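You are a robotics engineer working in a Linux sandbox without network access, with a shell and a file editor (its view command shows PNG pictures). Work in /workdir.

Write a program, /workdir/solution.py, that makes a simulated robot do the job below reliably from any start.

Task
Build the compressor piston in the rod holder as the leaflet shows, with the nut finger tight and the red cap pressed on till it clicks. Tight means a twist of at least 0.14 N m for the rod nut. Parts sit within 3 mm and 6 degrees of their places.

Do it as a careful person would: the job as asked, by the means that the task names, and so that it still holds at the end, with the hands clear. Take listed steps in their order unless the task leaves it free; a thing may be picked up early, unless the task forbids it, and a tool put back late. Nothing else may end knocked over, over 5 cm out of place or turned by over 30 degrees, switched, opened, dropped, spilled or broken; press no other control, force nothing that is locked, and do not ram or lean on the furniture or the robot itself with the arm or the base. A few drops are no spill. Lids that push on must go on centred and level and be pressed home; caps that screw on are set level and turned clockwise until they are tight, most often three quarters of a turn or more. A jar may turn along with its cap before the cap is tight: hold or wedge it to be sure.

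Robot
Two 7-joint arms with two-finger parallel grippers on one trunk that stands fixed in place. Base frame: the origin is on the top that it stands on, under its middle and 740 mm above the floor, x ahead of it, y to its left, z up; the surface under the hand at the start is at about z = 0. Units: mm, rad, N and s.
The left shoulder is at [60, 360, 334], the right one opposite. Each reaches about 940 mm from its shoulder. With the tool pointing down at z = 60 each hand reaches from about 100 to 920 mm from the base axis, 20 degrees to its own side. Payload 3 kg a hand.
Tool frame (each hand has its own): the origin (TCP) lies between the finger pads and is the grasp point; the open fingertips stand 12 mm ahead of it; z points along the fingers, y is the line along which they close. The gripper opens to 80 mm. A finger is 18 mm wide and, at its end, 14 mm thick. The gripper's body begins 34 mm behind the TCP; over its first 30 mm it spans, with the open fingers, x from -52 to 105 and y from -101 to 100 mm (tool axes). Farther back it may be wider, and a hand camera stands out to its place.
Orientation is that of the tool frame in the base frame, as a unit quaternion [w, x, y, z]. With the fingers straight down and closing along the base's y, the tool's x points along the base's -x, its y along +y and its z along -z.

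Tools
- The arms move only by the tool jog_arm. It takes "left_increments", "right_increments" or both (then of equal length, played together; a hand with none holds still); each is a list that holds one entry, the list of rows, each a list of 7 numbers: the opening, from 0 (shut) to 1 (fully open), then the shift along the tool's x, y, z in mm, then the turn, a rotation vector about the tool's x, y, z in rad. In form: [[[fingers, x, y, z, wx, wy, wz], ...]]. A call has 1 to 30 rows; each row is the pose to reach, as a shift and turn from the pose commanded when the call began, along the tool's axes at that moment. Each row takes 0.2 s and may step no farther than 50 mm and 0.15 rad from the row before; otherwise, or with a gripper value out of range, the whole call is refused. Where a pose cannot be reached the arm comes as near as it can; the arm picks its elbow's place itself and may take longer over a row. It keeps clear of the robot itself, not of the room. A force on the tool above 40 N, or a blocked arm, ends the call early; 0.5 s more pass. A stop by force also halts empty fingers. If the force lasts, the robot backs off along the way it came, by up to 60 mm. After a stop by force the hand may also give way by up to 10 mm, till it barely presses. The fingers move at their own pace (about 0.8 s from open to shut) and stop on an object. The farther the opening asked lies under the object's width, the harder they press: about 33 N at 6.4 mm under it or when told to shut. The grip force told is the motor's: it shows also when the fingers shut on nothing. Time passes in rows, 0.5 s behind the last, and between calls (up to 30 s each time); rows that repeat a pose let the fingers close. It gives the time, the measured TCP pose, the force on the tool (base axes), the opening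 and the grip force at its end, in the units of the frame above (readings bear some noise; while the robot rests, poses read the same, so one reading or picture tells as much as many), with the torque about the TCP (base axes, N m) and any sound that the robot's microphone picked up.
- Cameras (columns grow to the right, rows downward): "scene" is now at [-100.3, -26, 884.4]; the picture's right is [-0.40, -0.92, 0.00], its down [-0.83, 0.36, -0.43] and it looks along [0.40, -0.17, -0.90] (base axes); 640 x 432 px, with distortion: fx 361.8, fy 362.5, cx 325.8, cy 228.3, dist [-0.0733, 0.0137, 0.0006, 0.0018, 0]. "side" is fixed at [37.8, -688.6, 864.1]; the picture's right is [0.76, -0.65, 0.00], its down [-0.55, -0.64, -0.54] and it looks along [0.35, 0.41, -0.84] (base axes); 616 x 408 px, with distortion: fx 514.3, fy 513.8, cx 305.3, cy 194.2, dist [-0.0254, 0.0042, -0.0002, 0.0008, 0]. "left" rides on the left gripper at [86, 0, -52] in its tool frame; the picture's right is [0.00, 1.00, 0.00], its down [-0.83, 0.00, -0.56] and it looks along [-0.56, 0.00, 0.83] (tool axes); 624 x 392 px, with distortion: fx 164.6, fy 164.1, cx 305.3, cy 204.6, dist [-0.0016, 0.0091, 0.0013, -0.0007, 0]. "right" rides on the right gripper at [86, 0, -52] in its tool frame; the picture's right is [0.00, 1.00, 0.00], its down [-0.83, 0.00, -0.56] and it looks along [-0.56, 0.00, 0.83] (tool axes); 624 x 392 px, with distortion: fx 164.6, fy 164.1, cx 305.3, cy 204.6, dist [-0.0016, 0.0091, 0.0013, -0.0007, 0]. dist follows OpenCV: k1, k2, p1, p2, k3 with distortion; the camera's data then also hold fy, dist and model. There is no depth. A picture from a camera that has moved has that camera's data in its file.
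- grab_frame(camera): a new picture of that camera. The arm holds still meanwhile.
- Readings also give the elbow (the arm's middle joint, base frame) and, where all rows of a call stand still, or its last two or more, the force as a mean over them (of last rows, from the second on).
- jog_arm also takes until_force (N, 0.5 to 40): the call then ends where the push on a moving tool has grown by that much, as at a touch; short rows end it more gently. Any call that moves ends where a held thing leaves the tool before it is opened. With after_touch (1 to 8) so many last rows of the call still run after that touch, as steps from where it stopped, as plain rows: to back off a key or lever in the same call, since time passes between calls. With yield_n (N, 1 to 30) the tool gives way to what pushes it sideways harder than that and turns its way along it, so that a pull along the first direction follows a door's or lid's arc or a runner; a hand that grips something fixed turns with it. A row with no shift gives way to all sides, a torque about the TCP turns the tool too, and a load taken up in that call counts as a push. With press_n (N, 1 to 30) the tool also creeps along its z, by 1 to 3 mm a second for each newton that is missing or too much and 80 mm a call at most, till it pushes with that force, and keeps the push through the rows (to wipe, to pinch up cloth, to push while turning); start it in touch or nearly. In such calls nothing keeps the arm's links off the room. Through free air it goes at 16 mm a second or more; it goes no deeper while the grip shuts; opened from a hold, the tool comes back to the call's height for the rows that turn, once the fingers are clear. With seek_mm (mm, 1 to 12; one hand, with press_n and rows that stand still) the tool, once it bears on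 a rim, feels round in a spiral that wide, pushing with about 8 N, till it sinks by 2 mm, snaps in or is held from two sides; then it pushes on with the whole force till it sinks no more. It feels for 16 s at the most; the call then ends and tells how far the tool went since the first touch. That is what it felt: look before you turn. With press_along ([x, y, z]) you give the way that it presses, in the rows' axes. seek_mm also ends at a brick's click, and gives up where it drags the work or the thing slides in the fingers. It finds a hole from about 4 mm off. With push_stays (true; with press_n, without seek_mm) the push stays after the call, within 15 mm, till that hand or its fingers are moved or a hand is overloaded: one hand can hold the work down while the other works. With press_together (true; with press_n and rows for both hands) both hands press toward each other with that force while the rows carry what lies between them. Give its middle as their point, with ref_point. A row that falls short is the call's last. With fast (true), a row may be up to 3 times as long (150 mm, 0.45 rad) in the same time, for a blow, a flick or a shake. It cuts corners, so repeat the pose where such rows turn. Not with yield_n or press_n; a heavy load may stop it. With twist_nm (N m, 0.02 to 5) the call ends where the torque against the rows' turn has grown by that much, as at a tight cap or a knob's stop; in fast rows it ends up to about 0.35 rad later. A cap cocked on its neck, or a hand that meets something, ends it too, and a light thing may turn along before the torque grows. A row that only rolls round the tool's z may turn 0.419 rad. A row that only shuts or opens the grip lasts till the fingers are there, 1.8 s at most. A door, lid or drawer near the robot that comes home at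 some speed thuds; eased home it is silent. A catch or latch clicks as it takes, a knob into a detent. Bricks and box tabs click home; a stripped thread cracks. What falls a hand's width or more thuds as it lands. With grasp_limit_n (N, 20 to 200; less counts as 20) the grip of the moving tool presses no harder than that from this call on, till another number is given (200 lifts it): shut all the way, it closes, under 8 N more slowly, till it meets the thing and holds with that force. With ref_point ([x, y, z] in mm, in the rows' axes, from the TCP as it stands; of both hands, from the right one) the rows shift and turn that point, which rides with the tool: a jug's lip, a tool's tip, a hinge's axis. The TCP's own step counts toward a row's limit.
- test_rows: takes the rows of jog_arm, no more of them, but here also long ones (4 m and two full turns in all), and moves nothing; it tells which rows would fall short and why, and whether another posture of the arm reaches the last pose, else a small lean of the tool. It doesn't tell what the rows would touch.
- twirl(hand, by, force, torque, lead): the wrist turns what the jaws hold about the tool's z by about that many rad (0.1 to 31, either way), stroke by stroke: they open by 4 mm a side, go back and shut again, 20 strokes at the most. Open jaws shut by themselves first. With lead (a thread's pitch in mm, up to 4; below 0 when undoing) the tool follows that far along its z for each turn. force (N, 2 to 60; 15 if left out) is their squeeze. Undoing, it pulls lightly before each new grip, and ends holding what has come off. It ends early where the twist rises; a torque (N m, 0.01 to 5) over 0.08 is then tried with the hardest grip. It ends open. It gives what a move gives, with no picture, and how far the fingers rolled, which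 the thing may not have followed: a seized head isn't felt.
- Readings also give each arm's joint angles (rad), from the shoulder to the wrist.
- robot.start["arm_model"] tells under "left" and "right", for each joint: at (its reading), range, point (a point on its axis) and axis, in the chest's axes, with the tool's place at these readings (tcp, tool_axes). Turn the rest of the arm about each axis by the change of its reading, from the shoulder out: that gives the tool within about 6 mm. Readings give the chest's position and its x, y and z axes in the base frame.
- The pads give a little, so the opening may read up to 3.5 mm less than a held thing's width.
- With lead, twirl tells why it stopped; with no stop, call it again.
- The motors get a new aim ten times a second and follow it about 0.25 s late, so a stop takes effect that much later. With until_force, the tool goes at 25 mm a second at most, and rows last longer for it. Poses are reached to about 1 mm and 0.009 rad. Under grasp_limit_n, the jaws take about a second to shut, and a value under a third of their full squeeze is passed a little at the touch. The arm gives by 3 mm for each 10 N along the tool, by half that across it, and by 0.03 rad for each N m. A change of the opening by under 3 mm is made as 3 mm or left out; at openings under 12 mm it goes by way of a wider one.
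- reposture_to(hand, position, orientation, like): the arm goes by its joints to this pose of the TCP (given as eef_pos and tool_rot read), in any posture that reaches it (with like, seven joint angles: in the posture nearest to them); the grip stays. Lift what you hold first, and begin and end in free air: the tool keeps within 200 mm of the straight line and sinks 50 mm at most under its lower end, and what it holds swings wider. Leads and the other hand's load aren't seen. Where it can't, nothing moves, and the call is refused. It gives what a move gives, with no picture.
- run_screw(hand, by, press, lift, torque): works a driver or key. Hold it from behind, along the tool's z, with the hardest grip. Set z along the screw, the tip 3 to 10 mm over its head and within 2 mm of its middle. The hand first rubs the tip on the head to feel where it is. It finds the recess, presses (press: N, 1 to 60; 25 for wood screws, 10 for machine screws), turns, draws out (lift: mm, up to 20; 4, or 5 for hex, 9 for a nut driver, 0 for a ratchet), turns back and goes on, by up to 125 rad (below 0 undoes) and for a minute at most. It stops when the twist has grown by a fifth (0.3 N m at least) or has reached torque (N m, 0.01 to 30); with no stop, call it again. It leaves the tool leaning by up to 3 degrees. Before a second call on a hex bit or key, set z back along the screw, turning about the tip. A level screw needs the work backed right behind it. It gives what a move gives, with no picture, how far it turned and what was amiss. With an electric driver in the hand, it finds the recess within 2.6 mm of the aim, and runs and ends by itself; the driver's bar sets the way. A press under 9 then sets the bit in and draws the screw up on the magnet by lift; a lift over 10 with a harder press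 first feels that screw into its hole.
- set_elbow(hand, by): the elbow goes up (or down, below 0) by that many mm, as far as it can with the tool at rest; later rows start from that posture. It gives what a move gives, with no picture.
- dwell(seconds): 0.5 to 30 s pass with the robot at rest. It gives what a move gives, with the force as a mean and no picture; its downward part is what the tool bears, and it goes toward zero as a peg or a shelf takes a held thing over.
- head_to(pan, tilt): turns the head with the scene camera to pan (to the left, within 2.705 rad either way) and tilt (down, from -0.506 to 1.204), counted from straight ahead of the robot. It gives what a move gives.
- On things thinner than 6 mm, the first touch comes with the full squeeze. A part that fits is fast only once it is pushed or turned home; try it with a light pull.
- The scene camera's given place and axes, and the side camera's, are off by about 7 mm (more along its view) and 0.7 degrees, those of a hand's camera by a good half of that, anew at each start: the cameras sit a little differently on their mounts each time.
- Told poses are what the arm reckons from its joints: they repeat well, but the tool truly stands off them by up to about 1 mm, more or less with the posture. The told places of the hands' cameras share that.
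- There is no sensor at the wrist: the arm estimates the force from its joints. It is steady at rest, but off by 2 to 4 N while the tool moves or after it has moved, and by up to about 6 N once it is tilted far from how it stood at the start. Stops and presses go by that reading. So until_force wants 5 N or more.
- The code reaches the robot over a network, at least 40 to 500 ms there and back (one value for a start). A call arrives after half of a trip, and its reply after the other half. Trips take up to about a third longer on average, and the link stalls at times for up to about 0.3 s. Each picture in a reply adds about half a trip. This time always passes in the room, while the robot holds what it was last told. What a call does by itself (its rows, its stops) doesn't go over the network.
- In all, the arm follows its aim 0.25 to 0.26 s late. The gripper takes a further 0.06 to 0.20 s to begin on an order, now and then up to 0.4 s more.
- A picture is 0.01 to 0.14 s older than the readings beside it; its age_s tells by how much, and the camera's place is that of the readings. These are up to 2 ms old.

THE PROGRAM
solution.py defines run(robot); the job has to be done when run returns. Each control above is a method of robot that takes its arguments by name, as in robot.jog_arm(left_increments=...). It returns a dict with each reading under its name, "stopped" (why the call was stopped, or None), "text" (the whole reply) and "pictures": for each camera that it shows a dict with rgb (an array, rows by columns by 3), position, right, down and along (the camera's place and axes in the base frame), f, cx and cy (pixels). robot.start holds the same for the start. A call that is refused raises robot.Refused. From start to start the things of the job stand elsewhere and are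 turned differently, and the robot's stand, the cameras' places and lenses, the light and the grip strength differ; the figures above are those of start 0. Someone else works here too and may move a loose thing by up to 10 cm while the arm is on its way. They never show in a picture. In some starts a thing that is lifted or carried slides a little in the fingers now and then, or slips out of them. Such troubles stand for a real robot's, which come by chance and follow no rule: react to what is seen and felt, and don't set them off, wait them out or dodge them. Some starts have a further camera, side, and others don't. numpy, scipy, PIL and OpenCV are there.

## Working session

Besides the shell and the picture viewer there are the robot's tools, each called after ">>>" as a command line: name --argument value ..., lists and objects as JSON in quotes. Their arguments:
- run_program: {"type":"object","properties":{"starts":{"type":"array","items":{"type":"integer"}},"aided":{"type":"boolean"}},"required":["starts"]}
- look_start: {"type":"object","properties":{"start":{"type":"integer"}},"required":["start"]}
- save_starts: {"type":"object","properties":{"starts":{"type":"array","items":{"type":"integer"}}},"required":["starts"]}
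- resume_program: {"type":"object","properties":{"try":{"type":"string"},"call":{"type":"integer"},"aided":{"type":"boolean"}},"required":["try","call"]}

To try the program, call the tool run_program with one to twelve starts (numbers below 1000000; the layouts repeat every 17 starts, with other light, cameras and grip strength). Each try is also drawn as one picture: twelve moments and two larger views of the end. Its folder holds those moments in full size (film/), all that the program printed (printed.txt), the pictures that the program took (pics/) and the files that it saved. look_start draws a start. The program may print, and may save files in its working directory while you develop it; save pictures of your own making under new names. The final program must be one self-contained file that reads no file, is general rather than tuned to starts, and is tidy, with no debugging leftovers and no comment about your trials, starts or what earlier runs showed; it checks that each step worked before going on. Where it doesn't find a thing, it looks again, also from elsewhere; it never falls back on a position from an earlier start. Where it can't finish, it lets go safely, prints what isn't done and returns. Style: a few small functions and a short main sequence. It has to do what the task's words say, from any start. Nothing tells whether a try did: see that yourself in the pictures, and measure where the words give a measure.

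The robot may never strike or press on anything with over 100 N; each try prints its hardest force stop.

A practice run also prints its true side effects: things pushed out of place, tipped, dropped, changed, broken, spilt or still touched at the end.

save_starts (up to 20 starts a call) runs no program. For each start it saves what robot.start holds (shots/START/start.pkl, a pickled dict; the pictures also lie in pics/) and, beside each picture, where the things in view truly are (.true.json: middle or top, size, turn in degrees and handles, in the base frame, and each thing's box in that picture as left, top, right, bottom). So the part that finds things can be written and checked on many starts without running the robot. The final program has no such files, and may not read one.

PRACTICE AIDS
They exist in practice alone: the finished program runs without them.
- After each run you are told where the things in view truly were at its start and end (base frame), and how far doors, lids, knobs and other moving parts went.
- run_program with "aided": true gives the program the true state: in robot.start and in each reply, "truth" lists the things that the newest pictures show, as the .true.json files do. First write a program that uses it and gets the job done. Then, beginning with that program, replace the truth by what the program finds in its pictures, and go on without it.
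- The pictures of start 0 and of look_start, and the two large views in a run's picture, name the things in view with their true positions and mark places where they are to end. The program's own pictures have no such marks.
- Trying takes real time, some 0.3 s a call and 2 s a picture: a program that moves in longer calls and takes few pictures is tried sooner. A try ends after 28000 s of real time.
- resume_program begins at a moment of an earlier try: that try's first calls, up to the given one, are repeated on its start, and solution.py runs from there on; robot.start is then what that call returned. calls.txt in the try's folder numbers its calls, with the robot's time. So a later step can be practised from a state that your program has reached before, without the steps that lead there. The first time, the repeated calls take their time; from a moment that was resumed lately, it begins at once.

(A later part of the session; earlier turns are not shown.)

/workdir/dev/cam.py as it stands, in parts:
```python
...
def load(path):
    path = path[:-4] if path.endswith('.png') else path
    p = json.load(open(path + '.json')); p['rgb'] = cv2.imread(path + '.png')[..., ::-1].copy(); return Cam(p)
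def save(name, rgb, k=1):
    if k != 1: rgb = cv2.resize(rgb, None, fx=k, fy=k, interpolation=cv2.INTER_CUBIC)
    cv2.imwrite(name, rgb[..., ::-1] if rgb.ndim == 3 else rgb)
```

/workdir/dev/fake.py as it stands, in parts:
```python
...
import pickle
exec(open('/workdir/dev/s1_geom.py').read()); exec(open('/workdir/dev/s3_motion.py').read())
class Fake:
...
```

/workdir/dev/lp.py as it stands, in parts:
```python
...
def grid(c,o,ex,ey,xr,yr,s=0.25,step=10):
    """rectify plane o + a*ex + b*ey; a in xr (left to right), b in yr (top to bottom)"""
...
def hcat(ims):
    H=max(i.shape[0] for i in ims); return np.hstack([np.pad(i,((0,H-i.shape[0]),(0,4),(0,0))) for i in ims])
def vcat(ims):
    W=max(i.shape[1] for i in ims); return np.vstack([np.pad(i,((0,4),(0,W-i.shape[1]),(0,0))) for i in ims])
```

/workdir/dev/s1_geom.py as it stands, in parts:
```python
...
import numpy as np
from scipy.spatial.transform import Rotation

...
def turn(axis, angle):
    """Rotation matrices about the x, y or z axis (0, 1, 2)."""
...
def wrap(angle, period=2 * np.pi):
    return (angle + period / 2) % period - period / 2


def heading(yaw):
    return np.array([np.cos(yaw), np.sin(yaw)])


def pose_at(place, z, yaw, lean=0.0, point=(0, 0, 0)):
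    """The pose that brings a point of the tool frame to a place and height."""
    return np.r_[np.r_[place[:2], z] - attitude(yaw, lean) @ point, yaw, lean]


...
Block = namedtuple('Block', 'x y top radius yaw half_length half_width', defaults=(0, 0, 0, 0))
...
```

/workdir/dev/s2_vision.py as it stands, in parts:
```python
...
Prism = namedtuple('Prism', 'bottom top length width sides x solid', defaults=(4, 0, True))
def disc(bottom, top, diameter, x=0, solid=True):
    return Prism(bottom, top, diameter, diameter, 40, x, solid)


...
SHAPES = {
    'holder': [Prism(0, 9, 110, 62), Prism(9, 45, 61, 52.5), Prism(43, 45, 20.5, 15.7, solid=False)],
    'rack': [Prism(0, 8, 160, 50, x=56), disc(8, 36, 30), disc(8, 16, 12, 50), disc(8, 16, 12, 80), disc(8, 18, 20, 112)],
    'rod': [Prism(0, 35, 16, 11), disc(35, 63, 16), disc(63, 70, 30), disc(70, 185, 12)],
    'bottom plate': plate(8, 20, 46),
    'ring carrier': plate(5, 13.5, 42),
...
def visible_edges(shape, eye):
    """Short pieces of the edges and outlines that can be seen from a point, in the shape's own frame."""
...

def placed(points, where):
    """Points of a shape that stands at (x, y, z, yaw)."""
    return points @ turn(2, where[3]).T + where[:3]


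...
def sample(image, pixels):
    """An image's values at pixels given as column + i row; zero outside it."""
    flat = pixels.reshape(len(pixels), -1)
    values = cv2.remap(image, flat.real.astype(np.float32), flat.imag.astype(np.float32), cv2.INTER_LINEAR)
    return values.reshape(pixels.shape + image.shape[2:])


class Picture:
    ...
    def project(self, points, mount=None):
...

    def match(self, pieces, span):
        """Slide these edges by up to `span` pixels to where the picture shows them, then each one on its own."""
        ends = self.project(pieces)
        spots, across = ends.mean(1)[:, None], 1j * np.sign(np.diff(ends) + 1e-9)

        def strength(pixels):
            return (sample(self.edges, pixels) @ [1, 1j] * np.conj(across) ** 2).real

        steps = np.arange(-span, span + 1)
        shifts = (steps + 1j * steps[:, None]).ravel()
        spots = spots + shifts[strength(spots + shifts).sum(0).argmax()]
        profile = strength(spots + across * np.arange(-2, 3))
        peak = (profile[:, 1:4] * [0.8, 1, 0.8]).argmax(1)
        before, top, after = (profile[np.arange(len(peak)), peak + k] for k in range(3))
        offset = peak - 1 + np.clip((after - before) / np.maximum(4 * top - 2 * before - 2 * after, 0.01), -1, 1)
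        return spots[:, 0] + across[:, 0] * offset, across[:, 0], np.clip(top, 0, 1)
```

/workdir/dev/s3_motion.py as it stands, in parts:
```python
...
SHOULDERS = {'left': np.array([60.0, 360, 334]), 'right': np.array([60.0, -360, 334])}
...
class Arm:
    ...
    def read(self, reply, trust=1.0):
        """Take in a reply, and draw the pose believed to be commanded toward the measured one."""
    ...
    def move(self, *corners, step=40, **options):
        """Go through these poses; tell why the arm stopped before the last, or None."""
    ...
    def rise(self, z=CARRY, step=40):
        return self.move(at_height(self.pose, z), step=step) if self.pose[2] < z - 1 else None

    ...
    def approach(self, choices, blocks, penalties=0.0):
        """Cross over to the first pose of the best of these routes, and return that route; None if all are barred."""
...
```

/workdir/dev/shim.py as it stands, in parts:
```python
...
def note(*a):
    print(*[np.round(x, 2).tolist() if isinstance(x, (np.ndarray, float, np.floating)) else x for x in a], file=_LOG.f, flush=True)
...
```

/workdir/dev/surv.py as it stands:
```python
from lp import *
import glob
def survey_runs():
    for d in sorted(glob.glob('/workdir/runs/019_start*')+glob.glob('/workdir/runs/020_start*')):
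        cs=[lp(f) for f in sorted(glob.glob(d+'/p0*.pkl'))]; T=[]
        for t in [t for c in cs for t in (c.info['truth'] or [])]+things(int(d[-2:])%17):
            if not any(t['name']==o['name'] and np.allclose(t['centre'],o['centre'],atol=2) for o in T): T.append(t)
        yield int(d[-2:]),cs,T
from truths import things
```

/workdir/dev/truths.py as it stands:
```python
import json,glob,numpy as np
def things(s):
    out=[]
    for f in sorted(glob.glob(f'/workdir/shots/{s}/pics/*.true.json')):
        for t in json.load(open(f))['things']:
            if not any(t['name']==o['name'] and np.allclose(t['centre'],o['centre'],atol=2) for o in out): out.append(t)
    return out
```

```bash
cd /workdir; python - <<'E'
s=open('dev/s2_vision.py').read()
s=s.replace('''def placed(points, where):
    """Points of a shape that stands at (x, y, z, yaw)."""
    return points @ turn(2, where[3]).T + where[:3]
''','''def placed(points, where):
    """Points of a shape whose foot is at (x, y, z), turned by a yaw and then pitched about the y axis."""
    return points @ (turn(1, where[4]) @ turn(2, where[3])).T + where[:3]
''')
i=s.index('    def match(self')
s=s[:i]+'''    def edges_of(self, shape, where):
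        return visible_edges(shape, (self.origin - where[:3]) @ turn(1, where[4]) @ turn(2, where[3]))

    def match(self, pieces, span):
        """Slide these edges by up to `span` pixels to where the picture shows them, then each one on its own.

        Gives the pixels found, the directions across them, their strengths, and the strengths before the own slides.
        """
        ends = self.project(pieces)
        spots, across = ends.mean(1)[:, None], 1j * np.exp(1j * np.angle(np.diff(ends)))

        def strength(pixels):
            return (sample(self.edges, pixels) @ [1, 1j] * np.conj(across) ** 2).real

        steps = np.arange(-span, span + 1)
        shifts = (steps + 1j * steps[:, None]).ravel()
        spots = spots + shifts[strength(spots + shifts).sum(0).argmax()]
        profile = strength(spots + across * np.arange(-2, 3))
        peak = (profile[:, 1:4] * [0.8, 1, 0.8]).argmax(1)
        before, top, after = (profile[np.arange(len(peak)), peak + k] for k in range(3))
        offset = peak - 1 + np.clip((after - before) / np.maximum(4 * top - 2 * before - 2 * after, 0.01), -1, 1)
        return spots[:, 0] + across[:, 0] * offset, across[:, 0], np.clip(top, 0, 1), profile[:, 2]


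Fit = namedtuple('Fit', 'where share score')


def judge(pictures, shape, where):
    """How well the pictures show a shape there: the share of its edges seen, and those seen less those missed."""
    seen = np.concatenate([p.match(placed(p.edges_of(shape, where), where), 0)[3] for p in pictures]).clip(0, 1)
    return Fit(where, seen.mean(), (seen - 0.3).sum())


def fit(pictures, shape, guess, spread, span, mount_spread=np.zeros(6)):
    """Move a shape from a guess till its edges lie on those in the pictures; may also refine the camera's mount."""
    mount = pictures[0].mount
    start, spread = np.r_[guess, mount], np.r_[spread, mount_spread]
    scale, steps = np.diag(spread)[spread > 0], np.zeros((spread > 0).sum())
    where = start[:5]
    for slide in (span, min(span, 2), 0, 0):
        edges = [p.edges_of(shape, where) for p in pictures]
        found = [p.match(placed(e, where), slide) for p, e in zip(pictures, edges)]

        def misfit(steps):
            state = start + steps @ scale
            errors = [((p.project(placed(e.mean(1), state), state[5:]) - spots) / across).real * strength / 0.4
                      for p, e, (spots, across, strength, _) in zip(pictures, edges, found)]
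            return np.concatenate(errors + [steps])

        steps = least_squares(misfit, steps, loss='soft_l1', xtol=1e-3).x
        where, mount[:] = np.split(start + steps @ scale, [5])
    return judge(pictures, shape, where)


SYMMETRY = {'band carrier': np.pi, 'top plate': np.pi, 'nut': np.pi / 3}  # parts whose yaw matters


def locate(pictures, kind, guess, span, spread=(10, 10, 0, 0.2, 0)):
    """Fit a part near a guess, whatever its yaw."""
    shape, spread = SHAPES[kind], np.array(spread) * [1, 1, 1, kind in SYMMETRY, 1]
    best = fit(pictures, shape, guess, spread, span)
    if kind in SYMMETRY:
        turned = [judge(pictures, shape, best.where + [0, 0, 0, a, 0]) for a in np.arange(0, SYMMETRY[kind], 0.13)]
        best = fit(pictures, shape, max(turned, key=lambda f: f.score).where, spread, 1)
    return best


def ramp(values, low, high):
    return np.clip((values - low) / (high - low), 0, 1)


class Plan:
    """The table from above, blended from several pictures, in cells of 2 mm."""

    def __init__(self, pictures, middle, half_width=620):
        self.grid = np.stack(np.meshgrid(np.arange(0, 680, 2), middle + np.arange(-half_width, half_width, 2), 6,
                                         indexing='ij'), -1)[:, :, 0]
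        total, weights = 0, 1e-9
        for picture in pictures:
            pixels = picture.project(self.grid)
            weight = sample(np.ones_like(picture.colours), pixels)
            weight /= 1 + (np.linalg.norm(self.grid[..., :2] - picture.origin[:2], axis=-1, keepdims=True) / 100) ** 4
            total, weights = total + weight * sample(picture.colours, pixels), weights + weight
        light, warm, green = np.moveaxis(total / weights, -1, 0).astype(np.float32)
        usual = cv2.medianBlur(np.uint8(np.clip(128 + 100 * light, 0, 255)), 71) / np.float32(100) - 1.28
        light = light - np.clip(usual, -0.35, 0.25)
        self.bare = 1 - ramp(np.linalg.norm([light / 0.35, warm / 0.25, green / 0.15], axis=0), 0.45, 1)
        grey = (1 - self.bare) * ramp(warm, 0.6, 0.45) * ramp(np.abs(green), 0.1, 0.06)
        yellow = ramp(warm, 0.3, 0.55) * ramp(green, 0.02, 0.08)
        self.masks = {
            'holder': ramp(green, 0.06, 0.14) * ramp(warm, 0.45, 0.3),
            'cream': ramp(light, 0, 0.2) * ramp(warm, 0.12, 0.22) * ramp(warm, 0.75, 0.6),
            'plate': grey, 'nut': yellow, 'scraper ring': yellow,
            'cap': ramp(green, -0.12, -0.22),
            'rider band': ramp(warm, 0.2, 0.35) * ramp(green, 0.03, -0.02) * ramp(light, 0.2, 0),
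            'sealing ring': ramp(light, -0.15, -0.4) * ramp(warm, 0.3, 0.2)}

    def score(self, mask, inside, outside):
        """For each cell, how well the mask fills one footprint round it and bare table another."""
        filled, bare = (cv2.filter2D(image, -1, np.float32(kernel / kernel.sum()), borderType=cv2.BORDER_CONSTANT)
                        for image, kernel in ((self.masks[mask], inside), (self.bare, outside)))
        return filled * bare

    def rounds(self, mask, hole, radius):
        """The places of all round things of this colour and size, best first."""
        r = np.hypot(*np.mgrid[-50:51:2, -50:51:2])
        score = self.score(mask, (r >= hole) & (r <= radius), (r < hole - 8) * 3 | (np.abs(r - radius - 10) < 5))
        peaks = (score == cv2.dilate(score, np.ones((17, 17)))) & (score > 0.3)
        return [(self.grid[i, j, :2], score[i, j]) for i, j in np.argwhere(peaks)[np.argsort(-score[peaks])]]

    def oblong(self, mask, length, width, yaws, open_behind=False):
        """The best place and yaw for a rectangle of this colour, and its score."""
        reach, best = int(length / 4 + 20), (0, None)
        cells = np.moveaxis(np.mgrid[-reach:reach + 1, -reach:reach + 1], 0, -1) * 2.0
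        for yaw in yaws:
            along, across = np.moveaxis(cells @ turn(2, yaw)[:2, :2], -1, 0)
            beyond = np.maximum(np.abs(along) - length / 2, np.abs(across) - width / 2)
            score = self.score(mask, beyond < 0, (beyond > 2) & (beyond < 16) & (across < (0 if open_behind else width)))
            if score.max() > best[0]:
                best = score.max(), np.r_[self.grid.reshape(-1, 3)[score.argmax(), :2], 0, yaw, 0]
        return best


'''
open('dev/s2_vision.py','w').write(s)
s=open('dev/s1_geom.py').read()
s=s.replace("from scipy.spatial","from scipy.optimize import least_squares\nfrom scipy.spatial")
open('dev/s1_geom.py','w').write(s)
E
cat > dev/lib.py <<'E'
import pickle, glob, time
for _f in ('s1_geom','s2_vision','s3_motion'): exec(compile(open(f'/workdir/dev/{_f}.py').read(),_f,'exec'))
from cam import save
from lp import hcat, vcat
np.set_printoptions(precision=2,suppress=True,linewidth=200)
def P(path, mount=None):
    d=pickle.load(open(path,'rb')); p=Picture(d['pic'], np.zeros(6) if mount is None else mount); p.info=d; return p
def overlay(p, items, k=4, pad=12, box=None):
    """items: (shape, where)"""
    px=[p.project(placed(p.edges_of(sh,w),w)) for sh,w in items]; a=np.concatenate(px).ravel()
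    x0,x1,y0,y1=box or (max(0,int(a.real.min())-pad),min(624,int(a.real.max())+pad),max(0,int(a.imag.min())-pad),min(392,int(a.imag.max())+pad))
    im=cv2.resize(p.data['rgb'][y0:y1,x0:x1],None,fx=k,fy=k,interpolation=cv2.INTER_CUBIC)
    for (sh,w),e in zip(items,px):
        st=p.match(placed(p.edges_of(sh,w),w),0)[3]
        for z,s in zip(e.mean(1),st): cv2.circle(im,(int(((z.real-x0+.5)*k-.5)*8),int(((z.imag-y0+.5)*k-.5)*8)),9,(0,255,0) if s>0.4 else (255,0,0),-1,cv2.LINE_AA,3)
    return im[::-1,::-1].copy()
E
cat > /tmp/t.py <<'E'
from lib import *
from surv import survey_runs
for s,cs,T in survey_runs():
    d=glob.glob(f'/workdir/runs/0*_start{s}')[0]; fs=sorted(glob.glob(d+'/p0*.pkl')); m=np.zeros(6); ps=[P(f,m) for f in fs]
    t0=time.time()
    sc=Plan([ps[0]],0).oblong('holder',110,62,np.radians([-120,-90,-60,0]))
    pl=Plan(ps[2:5],sc[1][1])
    h=pl.oblong('holder',110,62,np.arange(-np.pi,0,0.06)); r=pl.oblong('cream',160,50,np.arange(-np.pi,0,0.06)); l=pl.oblong('cream',420,30,np.arange(-2.1,-1,0.03),True)
    f=lambda o:f'{o[0]:.2f} {o[1][0]:.0f} {o[1][1]:.0f} {np.degrees(o[1][3]):.0f}'
    print(s,'scene',f(sc),'| holder',f(h),'| rack',f(r),'| leaf',f(l),'t %.1f'%(time.time()-t0))
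    out=''
    for k,a,b in (('plate',9,25),('rider band',23,28),('scraper ring',22,28),('sealing ring',22,28),('nut',5,10),('cap',0,9)):
        R=pl.rounds(k,a,b); names={'plate':('plate','carrier'),'nut':('nut',),'cap':('cap',)}.get(k,(k,))
        tt=[t for t in T if t['name'].endswith(names)]
        out+=f' {k[:3]}:'+' '.join(f'{v:.2f}'+('' if any(np.hypot(*(xy-t['centre'][:2]))<16 for t in tt) else '?') for xy,v in R)
    print('    ',out)
E
dev/py /tmp/t.py
```

```text
17 scene 0.78 362 -176 -90 | holder 0.87 360 -180 -91 | rack 0.53 198 -6 -60 | leaf 0.65 492 -364 -96 t 3.6
      pla:0.99 0.99 0.99 0.99 0.98 0.94 0.65? 0.62? 0.57? 0.56? 0.52? 0.50? 0.50? 0.49? 0.49? 0.48? 0.48? 0.46? 0.43? 0.42? 0.42? 0.41? 0.40? 0.39? 0.37? 0.37? 0.36? 0.36? 0.33? 0.32? 0.31? 0.31? 0.31? 0.30? 0.30? 0.30? 0.30? rid:0.91 0.85 scr:0.96 sea:0.98 0.94 nut:0.96 0.45? 0.44? cap:0.94
18 scene 0.74 352 220 -90 | holder 0.84 360 216 -91 | rack 0.53 294 376 -97 | leaf 0.60 512 -4 -98 t 3.5
      pla:0.99 0.99 0.99 0.99 0.97 0.97 0.61? 0.59? 0.55? 0.55? 0.54? 0.54? 0.53? 0.51? 0.50? 0.49? 0.49? 0.49? 0.47? 0.46? 0.44? 0.41? 0.41? 0.41? 0.35? 0.35? 0.34? 0.33? 0.31? 0.31? 0.31? 0.30? 0.30? 0.30? 0.30? rid:0.95 0.91 scr:0.99 sea:0.98 0.96 nut:0.90 0.45? 0.43? cap:0.97?
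19 scene 0.71 348 212 -90 | holder 0.87 356 218 -91 | rack 0.50 194 486 -118 | leaf 0.66 480 -32 -81 t 3.7
      pla:0.99 0.99 0.99 0.99 0.99 0.96 0.58? 0.57? 0.56? 0.56? 0.54? 0.53? 0.50? 0.50? 0.49? 0.49? 0.48? 0.45? 0.45? 0.41? 0.40? 0.40? 0.39? 0.39? 0.37? 0.34? 0.34? 0.33? 0.32? 0.32? 0.31? 0.30? 0.30? 0.30? rid:0.87 0.85 scr:0.95 sea:0.96 0.87 nut:0.96 0.41? 0.41? 0.41? 0.40? cap:0.95
20 scene 0.73 352 220 -90 | holder 0.85 360 228 -91 | rack 0.54 86 402 -46 | leaf 0.58 502 -80 -93 t 3.8
      pla:0.99 0.99 0.99 0.98 0.98 0.96 0.60? 0.58? 0.56? 0.54? 0.52? 0.50? 0.50? 0.49? 0.49? 0.47? 0.46? 0.44? 0.44? 0.39? 0.38? 0.37? 0.36? 0.35? 0.34? 0.34? 0.30? 0.30? rid:0.91 0.90 0.33? 0.32? scr:0.96 sea:0.98 0.94 nut:0.93 0.43? 0.41? cap:0.92?
21 scene 0.75 336 212 -90 | holder 0.85 352 222 -91 | rack 0.51 498 370 -104 | leaf 0.59 480 -64 -98 t 3.3
      pla:0.99 0.99 0.99 0.99 0.98 0.98 0.61? 0.58? 0.56? 0.54? 0.52? 0.52? 0.51? 0.50? 0.48? 0.47? 0.47? 0.46? 0.44? 0.41? 0.40? 0.39? 0.38? 0.38? 0.37? 0.36? 0.35? 0.34? 0.31? 0.31? 0.31? 0.31? 0.30? 0.30? 0.30? rid:0.96 0.84 scr:0.99 sea:0.96 0.94 nut:0.93 0.42? 0.42? 0.41? cap:0.94?
22 scene 0.79 360 -166 -90 | holder 0.86 360 -176 -91 | rack 0.56 230 78 -70 | leaf 0.68 496 -370 -95 t 3.4
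      pla:0.99 0.99 0.99 0.99 0.98 0.95 0.65? 0.62? 0.62? 0.58? 0.53? 0.52? 0.51? 0.50? 0.50? 0.49? 0.49? 0.49? 0.48? 0.47? 0.45? 0.43? 0.42? 0.42? 0.41? 0.39? 0.38? 0.37? 0.37? 0.36? 0.33? 0.31? 0.31? 0.31? 0.31? 0.30? 0.30? rid:0.92 0.85 scr:0.94 sea:0.92 0.91 0.31? nut:0.97 0.42? 0.41? 0.41? cap:0.93
23 scene 0.74 354 222 -90 | holder 0.84 358 220 -91 | rack 0.56 268 392 -159 | leaf 0.62 488 -22 -96 t 3.4
      pla:0.99 0.99 0.99 0.99 0.99 0.99 0.62? 0.58? 0.57? 0.54? 0.53? 0.51? 0.51? 0.50? 0.50? 0.50? 0.49? 0.48? 0.46? 0.45? 0.43? 0.40? 0.39? 0.37? 0.35? 0.34? 0.34? 0.32? 0.32? 0.31? 0.31? 0.30? 0.30? 0.30? 0.30? rid:0.95 0.89 scr:0.99 sea:0.93 0.84 nut:0.99 0.42? 0.40? 0.40? cap:0.95?
24 scene 0.70 364 222 -90 | holder 0.88 354 218 -91 | rack 0.54 458 308 -108 | leaf 0.65 500 -134 -83 t 3.5
      pla:0.99 0.99 0.99 0.99 0.99 0.96 0.60? 0.59? 0.58? 0.57? 0.55? 0.52? 0.51? 0.50? 0.50? 0.49? 0.48? 0.47? 0.43? 0.42? 0.40? 0.39? 0.38? 0.36? 0.35? 0.34? 0.34? 0.34? 0.34? 0.30? 0.30? 0.30? 0.30? rid:0.93 0.85 scr:0.98 sea:0.98 0.89 nut:0.97 0.42? 0.41? cap:0.95?
25 scene 0.74 374 232 -90 | holder 0.89 370 220 -91 | rack 0.55 280 386 -5 | leaf 0.66 480 -58 -93 t 3.5
      pla:0.99 0.99 0.98 0.98 0.97 0.96 0.65? 0.62? 0.60? 0.55? 0.50? 0.50? 0.50? 0.50? 0.49? 0.49? 0.49? 0.47? 0.41? 0.39? 0.38? 0.38? 0.35? 0.35? 0.35? 0.35? 0.34? 0.34? 0.31? 0.30? 0.30? 0.30? 0.30? rid:0.92 0.83 scr:0.92 sea:0.98 0.90 nut:0.97 0.45? 0.44? cap:0.92
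26 scene 0.77 368 230 -90 | holder 0.86 354 220 -91 | rack 0.52 496 426 -94 | leaf 0.69 474 -58 -86 t 3.2
      pla:0.99 0.99 0.99 0.99 0.97 0.96 0.63? 0.62? 0.59? 0.59? 0.59? 0.51? 0.50? 0.50? 0.50? 0.49? 0.49? 0.48? 0.48? 0.47? 0.46? 0.40? 0.39? 0.38? 0.38? 0.37? 0.37? 0.36? 0.36? 0.36? 0.35? 0.33? 0.33? 0.31? 0.31? 0.31? 0.31? 0.31? 0.30? 0.30? 0.30? 0.30? rid:0.93 0.87 scr:0.96 sea:0.95 0.90 0.32? nut:0.94 0.42? 0.40? cap:0.90?
27 scene 0.77 366 224 -90 | holder 0.87 360 218 -91 | rack 0.54 504 298 -101 | leaf 0.61 508 -82 -91 t 3.2
      pla:0.99 0.99 0.99 0.99 0.99 0.97 0.59? 0.59? 0.59? 0.55? 0.54? 0.52? 0.52? 0.50? 0.50? 0.50? 0.49? 0.49? 0.47? 0.45? 0.43? 0.39? 0.39? 0.38? 0.37? 0.35? 0.34? 0.31? 0.31? 0.31? 0.30? rid:0.94 0.83 scr:0.98 sea:0.93 0.86 nut:0.98 0.42? 0.42? 0.42? cap:0.94?
28 scene 0.78 362 210 -90 | holder 0.87 358 226 -91 | rack 0.51 540 300 -70 | leaf 0.62 484 -72 -98 t 3.3
      pla:0.99 0.99 0.99 0.99 0.97 0.96 0.62? 0.60? 0.58? 0.54? 0.54? 0.53? 0.53? 0.51? 0.50? 0.49? 0.49? 0.48? 0.48? 0.44? 0.44? 0.42? 0.40? 0.40? 0.39? 0.39? 0.35? 0.35? 0.32? 0.32? 0.31? 0.31? 0.31? 0.30? 0.30? rid:0.93 0.86 scr:0.98 sea:0.98 0.89 nut:0.95 0.45? 0.42? cap:0.95
29 scene 0.76 372 214 -90 | holder 0.86 356 222 -91 | rack 0.56 426 394 -67 | leaf 0.70 476 -94 -84 t 3.2
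      pla:0.99 0.99 0.99 0.99 0.98 0.98 0.60? 0.59? 0.59? 0.56? 0.54? 0.52? 0.51? 0.50? 0.50? 0.49? 0.48? 0.48? 0.47? 0.43? 0.41? 0.40? 0.40? 0.38? 0.38? 0.37? 0.36? 0.36? 0.34? 0.30? 0.30? 0.30? 0.30? 0.30? 0.30? rid:0.89 0.88 scr:0.97 sea:0.94 0.85 nut:0.95 0.42? 0.41? cap:0.98?
30 scene 0.72 360 230 -90 | holder 0.86 350 214 -91 | rack 0.53 454 388 -87 | leaf 0.62 476 30 -95 t 3.2
      pla:0.99 0.99 0.99 0.99 0.99 0.97 0.63? 0.59? 0.58? 0.54? 0.52? 0.52? 0.50? 0.49? 0.48? 0.48? 0.47? 0.47? 0.45? 0.41? 0.40? 0.40? 0.38? 0.36? 0.35? 0.35? 0.34? 0.34? 0.33? 0.32? 0.32? 0.31? 0.31? 0.30? 0.30? 0.30? 0.30? 0.30? rid:0.91 0.77 scr:0.95 sea:0.96 0.95 nut:0.97 0.44? 0.41? 0.41? 0.40? cap:0.95
31 scene 0.79 364 -182 -90 | holder 0.87 362 -184 -91 | rack 0.50 188 -70 -1 | leaf 0.64 468 -384 -91 t 3.2
      pla:0.99 0.99 0.99 0.98 0.98 0.97 0.58? 0.58? 0.54? 0.54? 0.53? 0.52? 0.50? 0.50? 0.49? 0.49? 0.49? 0.47? 0.41? 0.41? 0.39? 0.38? 0.37? 0.37? 0.36? 0.35? 0.34? 0.32? 0.32? 0.31? 0.31? 0.31? 0.30? 0.30? 0.30? 0.30? rid:0.95 0.78 scr:0.94 sea:0.97 0.86 nut:0.96 0.41? 0.41? 0.41? cap:0.78?
32 scene 0.74 372 206 -90 | holder 0.88 362 220 -91 | rack 0.53 514 294 -87 | leaf 0.59 508 -76 -91 t 3.5
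      pla:0.99 0.99 0.99 0.99 0.97 0.96 0.63? 0.59? 0.58? 0.58? 0.58? 0.55? 0.50? 0.50? 0.49? 0.49? 0.47? 0.45? 0.45? 0.43? 0.39? 0.38? 0.38? 0.37? 0.37? 0.36? 0.35? 0.35? 0.35? 0.31? 0.31? 0.30? 0.30? 0.30? rid:0.92 0.85 scr:0.94 sea:0.97 0.96 nut:0.94 0.46? 0.44? cap:0.85?
33 scene 0.67 368 216 -90 | holder 0.81 358 224 -91 | rack 0.52 512 290 -101 | leaf 0.64 470 -56 -96 t 3.6
      pla:0.99 0.99 0.99 0.98 0.98 0.87 0.65? 0.62? 0.56? 0.54? 0.54? 0.51? 0.50? 0.49? 0.49? 0.49? 0.48? 0.48? 0.45? 0.44? 0.40? 0.39? 0.39? 0.37? 0.37? 0.36? 0.36? 0.35? 0.32? 0.31? 0.30? 0.30? 0.30? 0.30? rid:0.94 0.86 scr:0.97 sea:0.95 0.89 0.33? nut:0.94 0.43? 0.42? 0.41? cap:0.95
```

```bash
cd /workdir; cat > /tmp/t.py <<'E'
from lib import *
rows=[]
for s in (17,19,33):
    d=glob.glob(f'/workdir/runs/0*_start{s}')[0]; fs=sorted(glob.glob(d+'/p0*.pkl')); m=np.zeros(6); ps=[P(f,m) for f in fs]
    pl=Plan(ps[2:5],ps[3].origin[1])
    rows.append(hcat([np.dstack([np.uint8(255*x[::-1,::-1])]*3) for x in (pl.bare,pl.masks['cream'])]))
    r={17:(530,-5),19:(546,400),33:(504,285)}[s]
    print(sample(ps[3].colours,ps[3].project(np.array([[r[0]-17,r[1],8],[r[0]+17,r[1],8.]]))[None]))
save('v/a.png',vcat(rows))
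E
dev/py /tmp/t.py
```

```text
[[[0.62 0.36 0.04]
  [0.54 0.36 0.04]]]
[[[0.56 0.36 0.04]
  [0.51 0.36 0.04]]]
[[[0.51 0.36 0.04]
  [0.48 0.37 0.04]]]
```

View /workdir/v/a.png

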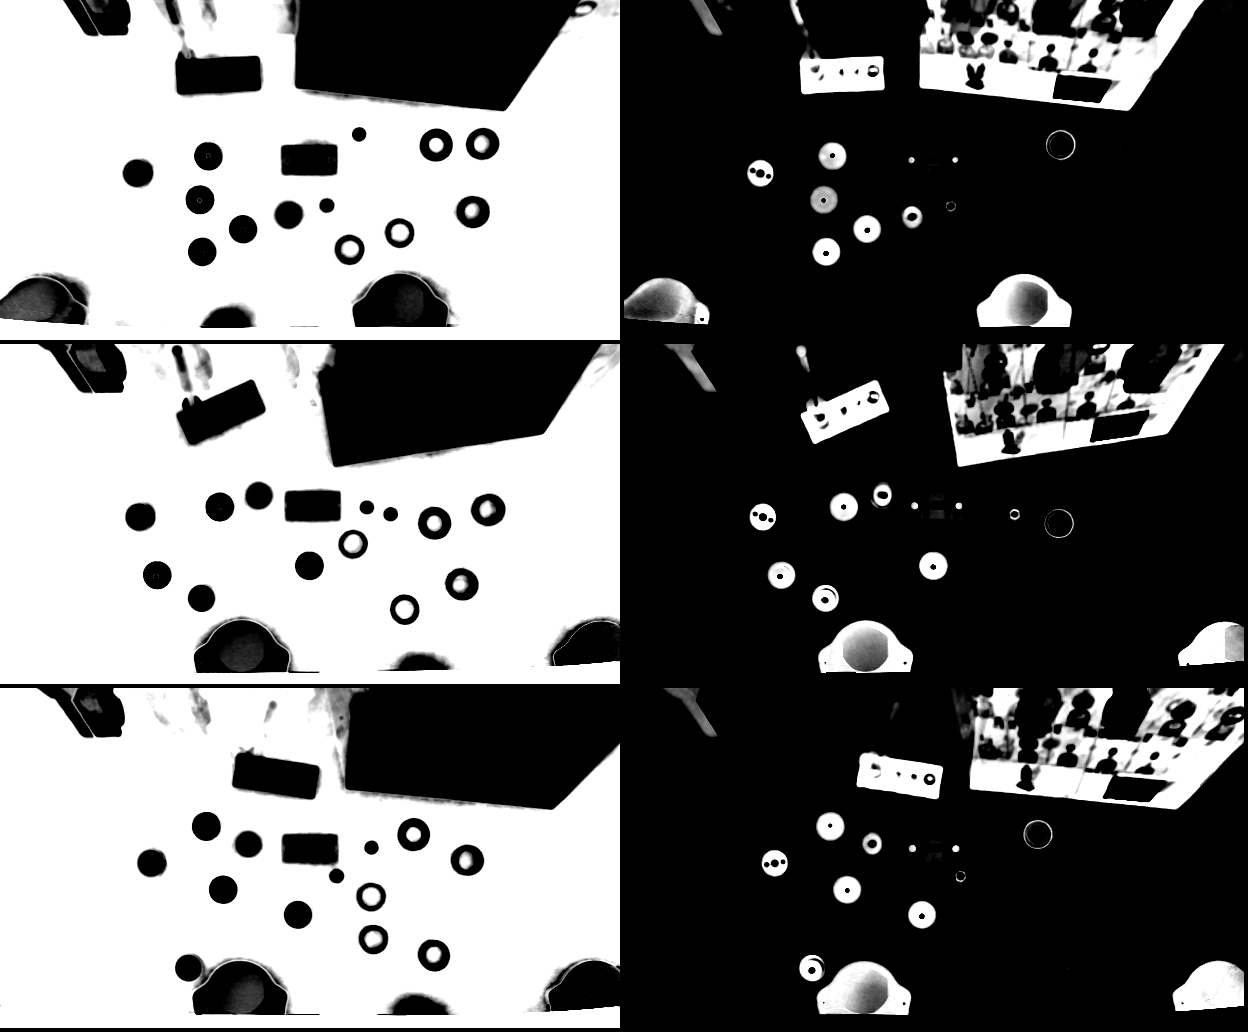

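```bash
cd /workdir; cat > dev/dims.py <<'E'
from lib import *
def bundle(items, mount, x0, sd, ms=np.zeros(6), spans=(3,1,0,0,0)):
    """items(x) -> list of (pictures, shape, where); shapes must keep their topology. Edges are re-derived per evaluation by linear response."""
    x=np.array(x0,float); sd=np.array(sd,float); m0=mount.copy(); free=ms>0
    for span in spans:
        data=[]
        for k,(ps,sh,w) in enumerate(items(x)):
            for p in ps:
                w=np.array(w,float); eye=(p.origin-w[:3])@turn(1,w[4])@turn(2,w[3]); e=visible_edges(sh,eye); pts=placed(e,w); f=p.match(pts,span); mid=pts.mean(1); J=[]
                for i in range(len(x)):
                    y=x.copy(); y[i]+=1e-3*min(1,sd[i]); _,sh2,w2=items(y)[k]; w2=np.array(w2,float); e2=placed(visible_edges(sh2,eye),w2).mean(1)
                    n=np.linalg.norm(mid[:,None]-e2[None],axis=-1).argmin(1); d=(e2[n]-mid)/(y[i]-x[i]); d[np.linalg.norm(e2[n]-mid,axis=1)>0.05]=0; J.append(d)
                data.append((p,mid,np.stack(J,-1),f))
        def mis(v):
            m=m0.copy(); m[free]+=v[len(x):]*ms[free]; y=x0+v[:len(x)]*sd
            return np.concatenate([((p.project(mid+J@(y-x),m)-f[0])/f[1]).real*f[2]/0.4 for p,mid,J,f in data]+[v])
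        v=least_squares(mis,np.r_[(x-x0)/sd,(mount-m0)[free]/ms[free]],loss='soft_l1').x
        x=x0+v[:len(x)]*sd; mount[free]=m0[free]+v[len(x):]*ms[free]
    return x
MS=np.array([4,4,4,.01,.01,.01])
E
cat > /tmp/t.py <<'E'
from dims import *
m=np.zeros(6)
H=[P(f'runs/003_start0/holder{i}.pkl',m) for i in range(3)]+[P(f'runs/009_start0/p{i}_side.pkl',m) for i in (1,2)]+[P('runs/009_start0/p1_above.pkl',m),P('runs/003_start0/cap0.pkl',m),P('runs/003_start0/nut0.pkl',m)]
print([p.origin for p in H])
H=H[:3]+H[5:]
f=fit(H,SHAPES['holder'],[360,-180,0,-np.pi/2,0],[5,5,0,.05,0],10,MS); print(f,m[:3],np.degrees(m[3:]))
hs=lambda x:[Prism(0,x[3],x[4],x[5]),Prism(x[3],x[6],x[7],x[8]),Prism(x[6]-2,x[6],x[9],x[10],solid=False)]
x=bundle(lambda x:[(H,hs(x),[x[0],x[1],0,x[2],0])],m,[360,-180,-np.pi/2,9,110,62,45,61,52.5,20.5,15.7],[.1,.1,.05]+[2]*8,MS); print(x,m[:3],np.degrees(m[3:]))
ims=[overlay(p,[(hs(x),np.array([x[0],x[1],0,x[2],0]))],k=2) for p in H[:4]]
R=[P(f'runs/003_start0/{n}.pkl',m) for n in ('rod0','rod1','rod2','pins0')]
rs=lambda x:[Prism(0,x[3],x[4],x[5],x=x[6]),disc(x[3],x[7],x[8]),disc(x[3],x[9],x[10],50),disc(x[3],x[9],x[10],80),disc(x[3],18,x[11],112),disc(18,22,24,112),disc(x[9],31,6,50),disc(x[9],31,6,80),disc(x[7],x[13],x[12]),disc(x[13],80,x[14]),disc(80,195,x[15])]
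x=bundle(lambda x:[(R,rs(x),[x[0],x[1],0,x[2],0])],m,[528,51,np.radians(-88),8,165,62,56,36,30,16,12,20,16,73,30,12],[2,2,.05]+[3]*13); print(x)
ims2=[overlay(p,[(rs(x),np.array([x[0],x[1],0,x[2],0]))],k=3) for p in R]
save('v/a.png',vcat([hcat(ims[:3]),hcat(ims2[:2]),hcat(ims2[2:])]))
E
dev/py /tmp/t.py
```

```text
[array([ 313.6, -182.8,  142.1]), array([ 353.4, -182.4,  111.7]), array([ 273. , -182.6,  112.1]), array([ 359.7, -172.6,  321.9]), array([ 360. , -172.4,  312.8]), array([ 264.4, -164.3,  164.4]), array([ 327.2, -281.4,   91.6]), array([ 224.9, -323. ,   91.8])]
Fit(where=array([ 360.36, -180.52,    0.  ,   -1.57,    0.  ]), share=np.float64(0.41761535282701484), score=np.float64(127.84788852296515)) [-0.13 -0.51  0.51] [ 0.34  0.53 -0.21]
[ 359.51 -180.89   -1.57    8.9   109.75   59.81   43.54   59.79   51.97   20.83   15.59] [-0.06 -3.43  1.17] [-0.71  0.37  0.01]
[527.03  49.25  -1.53   9.28 156.35  63.67  55.39  35.86  31.75  17.8   13.07  17.73  16.51  72.13  29.46  11.65]Traceback (most recent call last):
  File "/tmp/t.py", line 13, in <module>
    ims2=[overlay(p,[(rs(x),np.array([x[0],x[1],0,x[2],0]))],k=3) for p in R]
          ~~~~~~~^^^^^^^^^^^^^^^^^^^^^^^^^^^^^^^^^^^^^^^^^^^^^^^^
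  File "/workdir/dev/lib.py", line 15, in overlay
    for z,s in zip(e.mean(1),st): cv2.circle(im,(int(((z.real-x0+.5)*k-.5)*8),int(((z.imag-y0+.5)*k-.5)*8)),9,(0,255,0) if s>0.4 else (255,0,0),-1,cv2.LINE_AA,3)
                                  ~~~~~~~~~~^^^^^^^^^^^^^^^^^^^^^^^^^^^^^^^^^^^^^^^^^^^^^^^^^^^^^^^^^^^^^^^^^^^^^^^^^^^^^^^^^^^^^^^^^^^^^^^^^^^^^^^^^^^^^^^^^^^^^
cv2.error: OpenCV(4.12.0) :-1: error: (-5:Bad argument) in function 'circle'
> Overload resolution failed:
>  - Can't parse 'center'. Sequence item with index 0 has a wrong type
>  - Can't parse 'center'. Sequence item with index 0 has a wrong type
```

View /workdir/v/a.png

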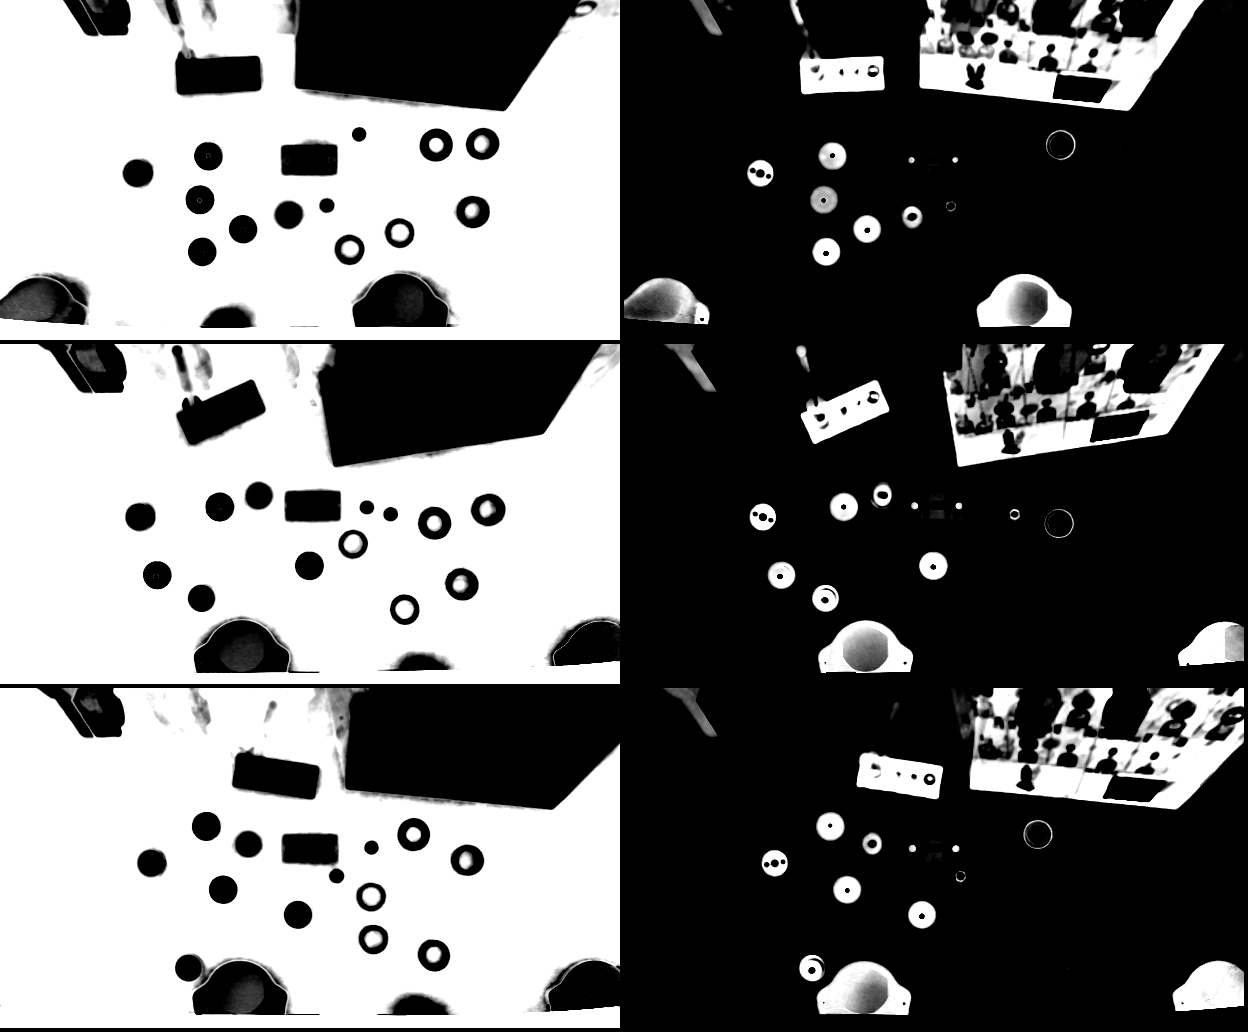

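```bash
cd /workdir; python - <<'E'
s=open('dev/lib.py').read()
s=s.replace("for z,s in zip(e.mean(1),st): cv2","for z,s in zip(e.mean(1),st):\n            if abs(z)<2000: cv2")
open('dev/lib.py','w').write(s)
s=open('dev/s2_vision.py').read()
s=s.replace("Prism(0, 9, 110, 62), Prism(9, 45, 61, 52.5), Prism(43, 45, 20.5, 15.7, solid=False)","Prism(0, 8.5, 110, 60), Prism(8.5, 44, 60, 52), Prism(42, 44, 20.6, 15.6, solid=False)")
s=s.replace("Prism(0, 8, 160, 50, x=56)","Prism(0, 8, 158, 64, x=55)").replace("(score > 0.3)","(score > 0.7)")
open('dev/s2_vision.py','w').write(s)
E
cat > dev/x2.py <<'E'
def park(arm):
    shoulder = SHOULDERS[arm.side]
    outward = np.sign(shoulder[1])
    arm.rise(430)
    arm.move(pose_at(shoulder[:2] + 420 * heading(-0.3 * outward), 430, 0),
             pose_at(shoulder[:2] + 440 * heading(outward), 430, 0.8 * outward))
EYE = (86, 0, -52); SLANT = np.radians(41); G = (-8, 0, 11)
YAWS = np.radians(np.arange(-180, 180, 15))
def run(robot):
    scene = Picture(robot.start['pictures']['scene'], np.zeros(6))
    sc, w = Plan([scene], 0).oblong('holder', 110, 60, np.radians([-120, -90, -60, 0]))
    side = 'right' if w[1] < 0 else 'left'; note('scene', sc, w)
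    arm = Arm(robot, side); idle = Arm(robot, arm.other); mount = np.zeros(6)
    look = lambda: Picture(robot.grab_frame(camera=side)['pictures'][side], mount)
    park(idle); arm.rise(400)
    wall = Block(1000, 0, 450, 0, 0, 300, 2000); ps = []
    for dy in (210, 0, -210)[::1 if side == 'left' else -1]:
        arm.approach([[pose_at((340, w[1] + dy), 430, a, 0.35, EYE)] for a in YAWS], [wall, Block(580, 0, 270, 0, 0, 140, 2000)], YAWS ** 2)
        ps.append(look())
    pl = Plan(ps, w[1])
    _, h = pl.oblong('holder', 110, 60, np.arange(-np.pi, 0, 0.06)); sr, r = pl.oblong('cream', 158, 64, np.arange(-np.pi, 0, 0.06)); sl, l = pl.oblong('cream', 420, 30, np.arange(-2.1, -1, 0.03), True)
    note('holder', h, 'rack', sr, r, 'leaflet', sl, l)
    back = heading(l[3] + np.pi / 2)
    blocks = [wall, Block(*h[:2], 45, 0, h[3], 55, 30), Block(*r[:2], 36, 0, r[3], 80, 32), Block(*(r[:2] - 55 * heading(r[3])), 195, 20)]
    blocks += [Block(*(l[:2] + back * (d + 85)), (d + 25) * 1.8, 0, l[3], 215, 105) for d in range(0, 150, 25)]
    for yaw, lean, du, dv, z in ((0, SLANT, -30, 0, 170), (-1.5, SLANT, 30, 60, 260), (1.5, SLANT, -30, -40, 170), (0, 0, -140, 0, 150)):
        got = arm.approach([[pose_at(h[:2] + turn(2, a)[:2, :2] @ (du, dv), z, a, lean, EYE)] for a in YAWS], blocks, 2 * wrap(YAWS - yaw) ** 2)
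        note('calib', got); look()
    rod = r[:2] - 55 * heading(r[3]); a = r[3] + np.pi / 2
    for xy, z in ((rod - 40 * heading(a), 215), (r[:2] + 25 * heading(r[3]), 62)):
        arm.opening = 40
        got = arm.approach([[pose_at(xy, z, b)] for b in (a, a + np.pi)], blocks, [0, 1]); note('rack', got); look()
    arm.opening = 80
    for k, a, b in (('plate', 9, 25), ('rider band', 23, 28), ('scraper ring', 22, 28), ('sealing ring', 22, 28), ('nut', 5, 10), ('cap', 0, 9)):
        for xy, v in pl.rounds(k, a, b)[:6 if k == 'plate' else 1]:
            lean, z, pt = (0, 50, (0, 0, 0)) if k == 'nut' else (SLANT, 55, G)
            got = arm.approach([[pose_at(xy, z, a, lean, pt)] for a in YAWS], blocks); note(k, xy, got); look()
            if k == 'plate' and got is not None:
                arm.move(got[0] + np.r_[-35 * heading(got[0, 3]), 0, 0, 0]); look()
    arm.rise()
E
cat dev/s1_geom.py dev/s2_vision.py dev/s3_motion.py dev/x2.py dev/shim.py > solution.py
```

```text
(no output)
```

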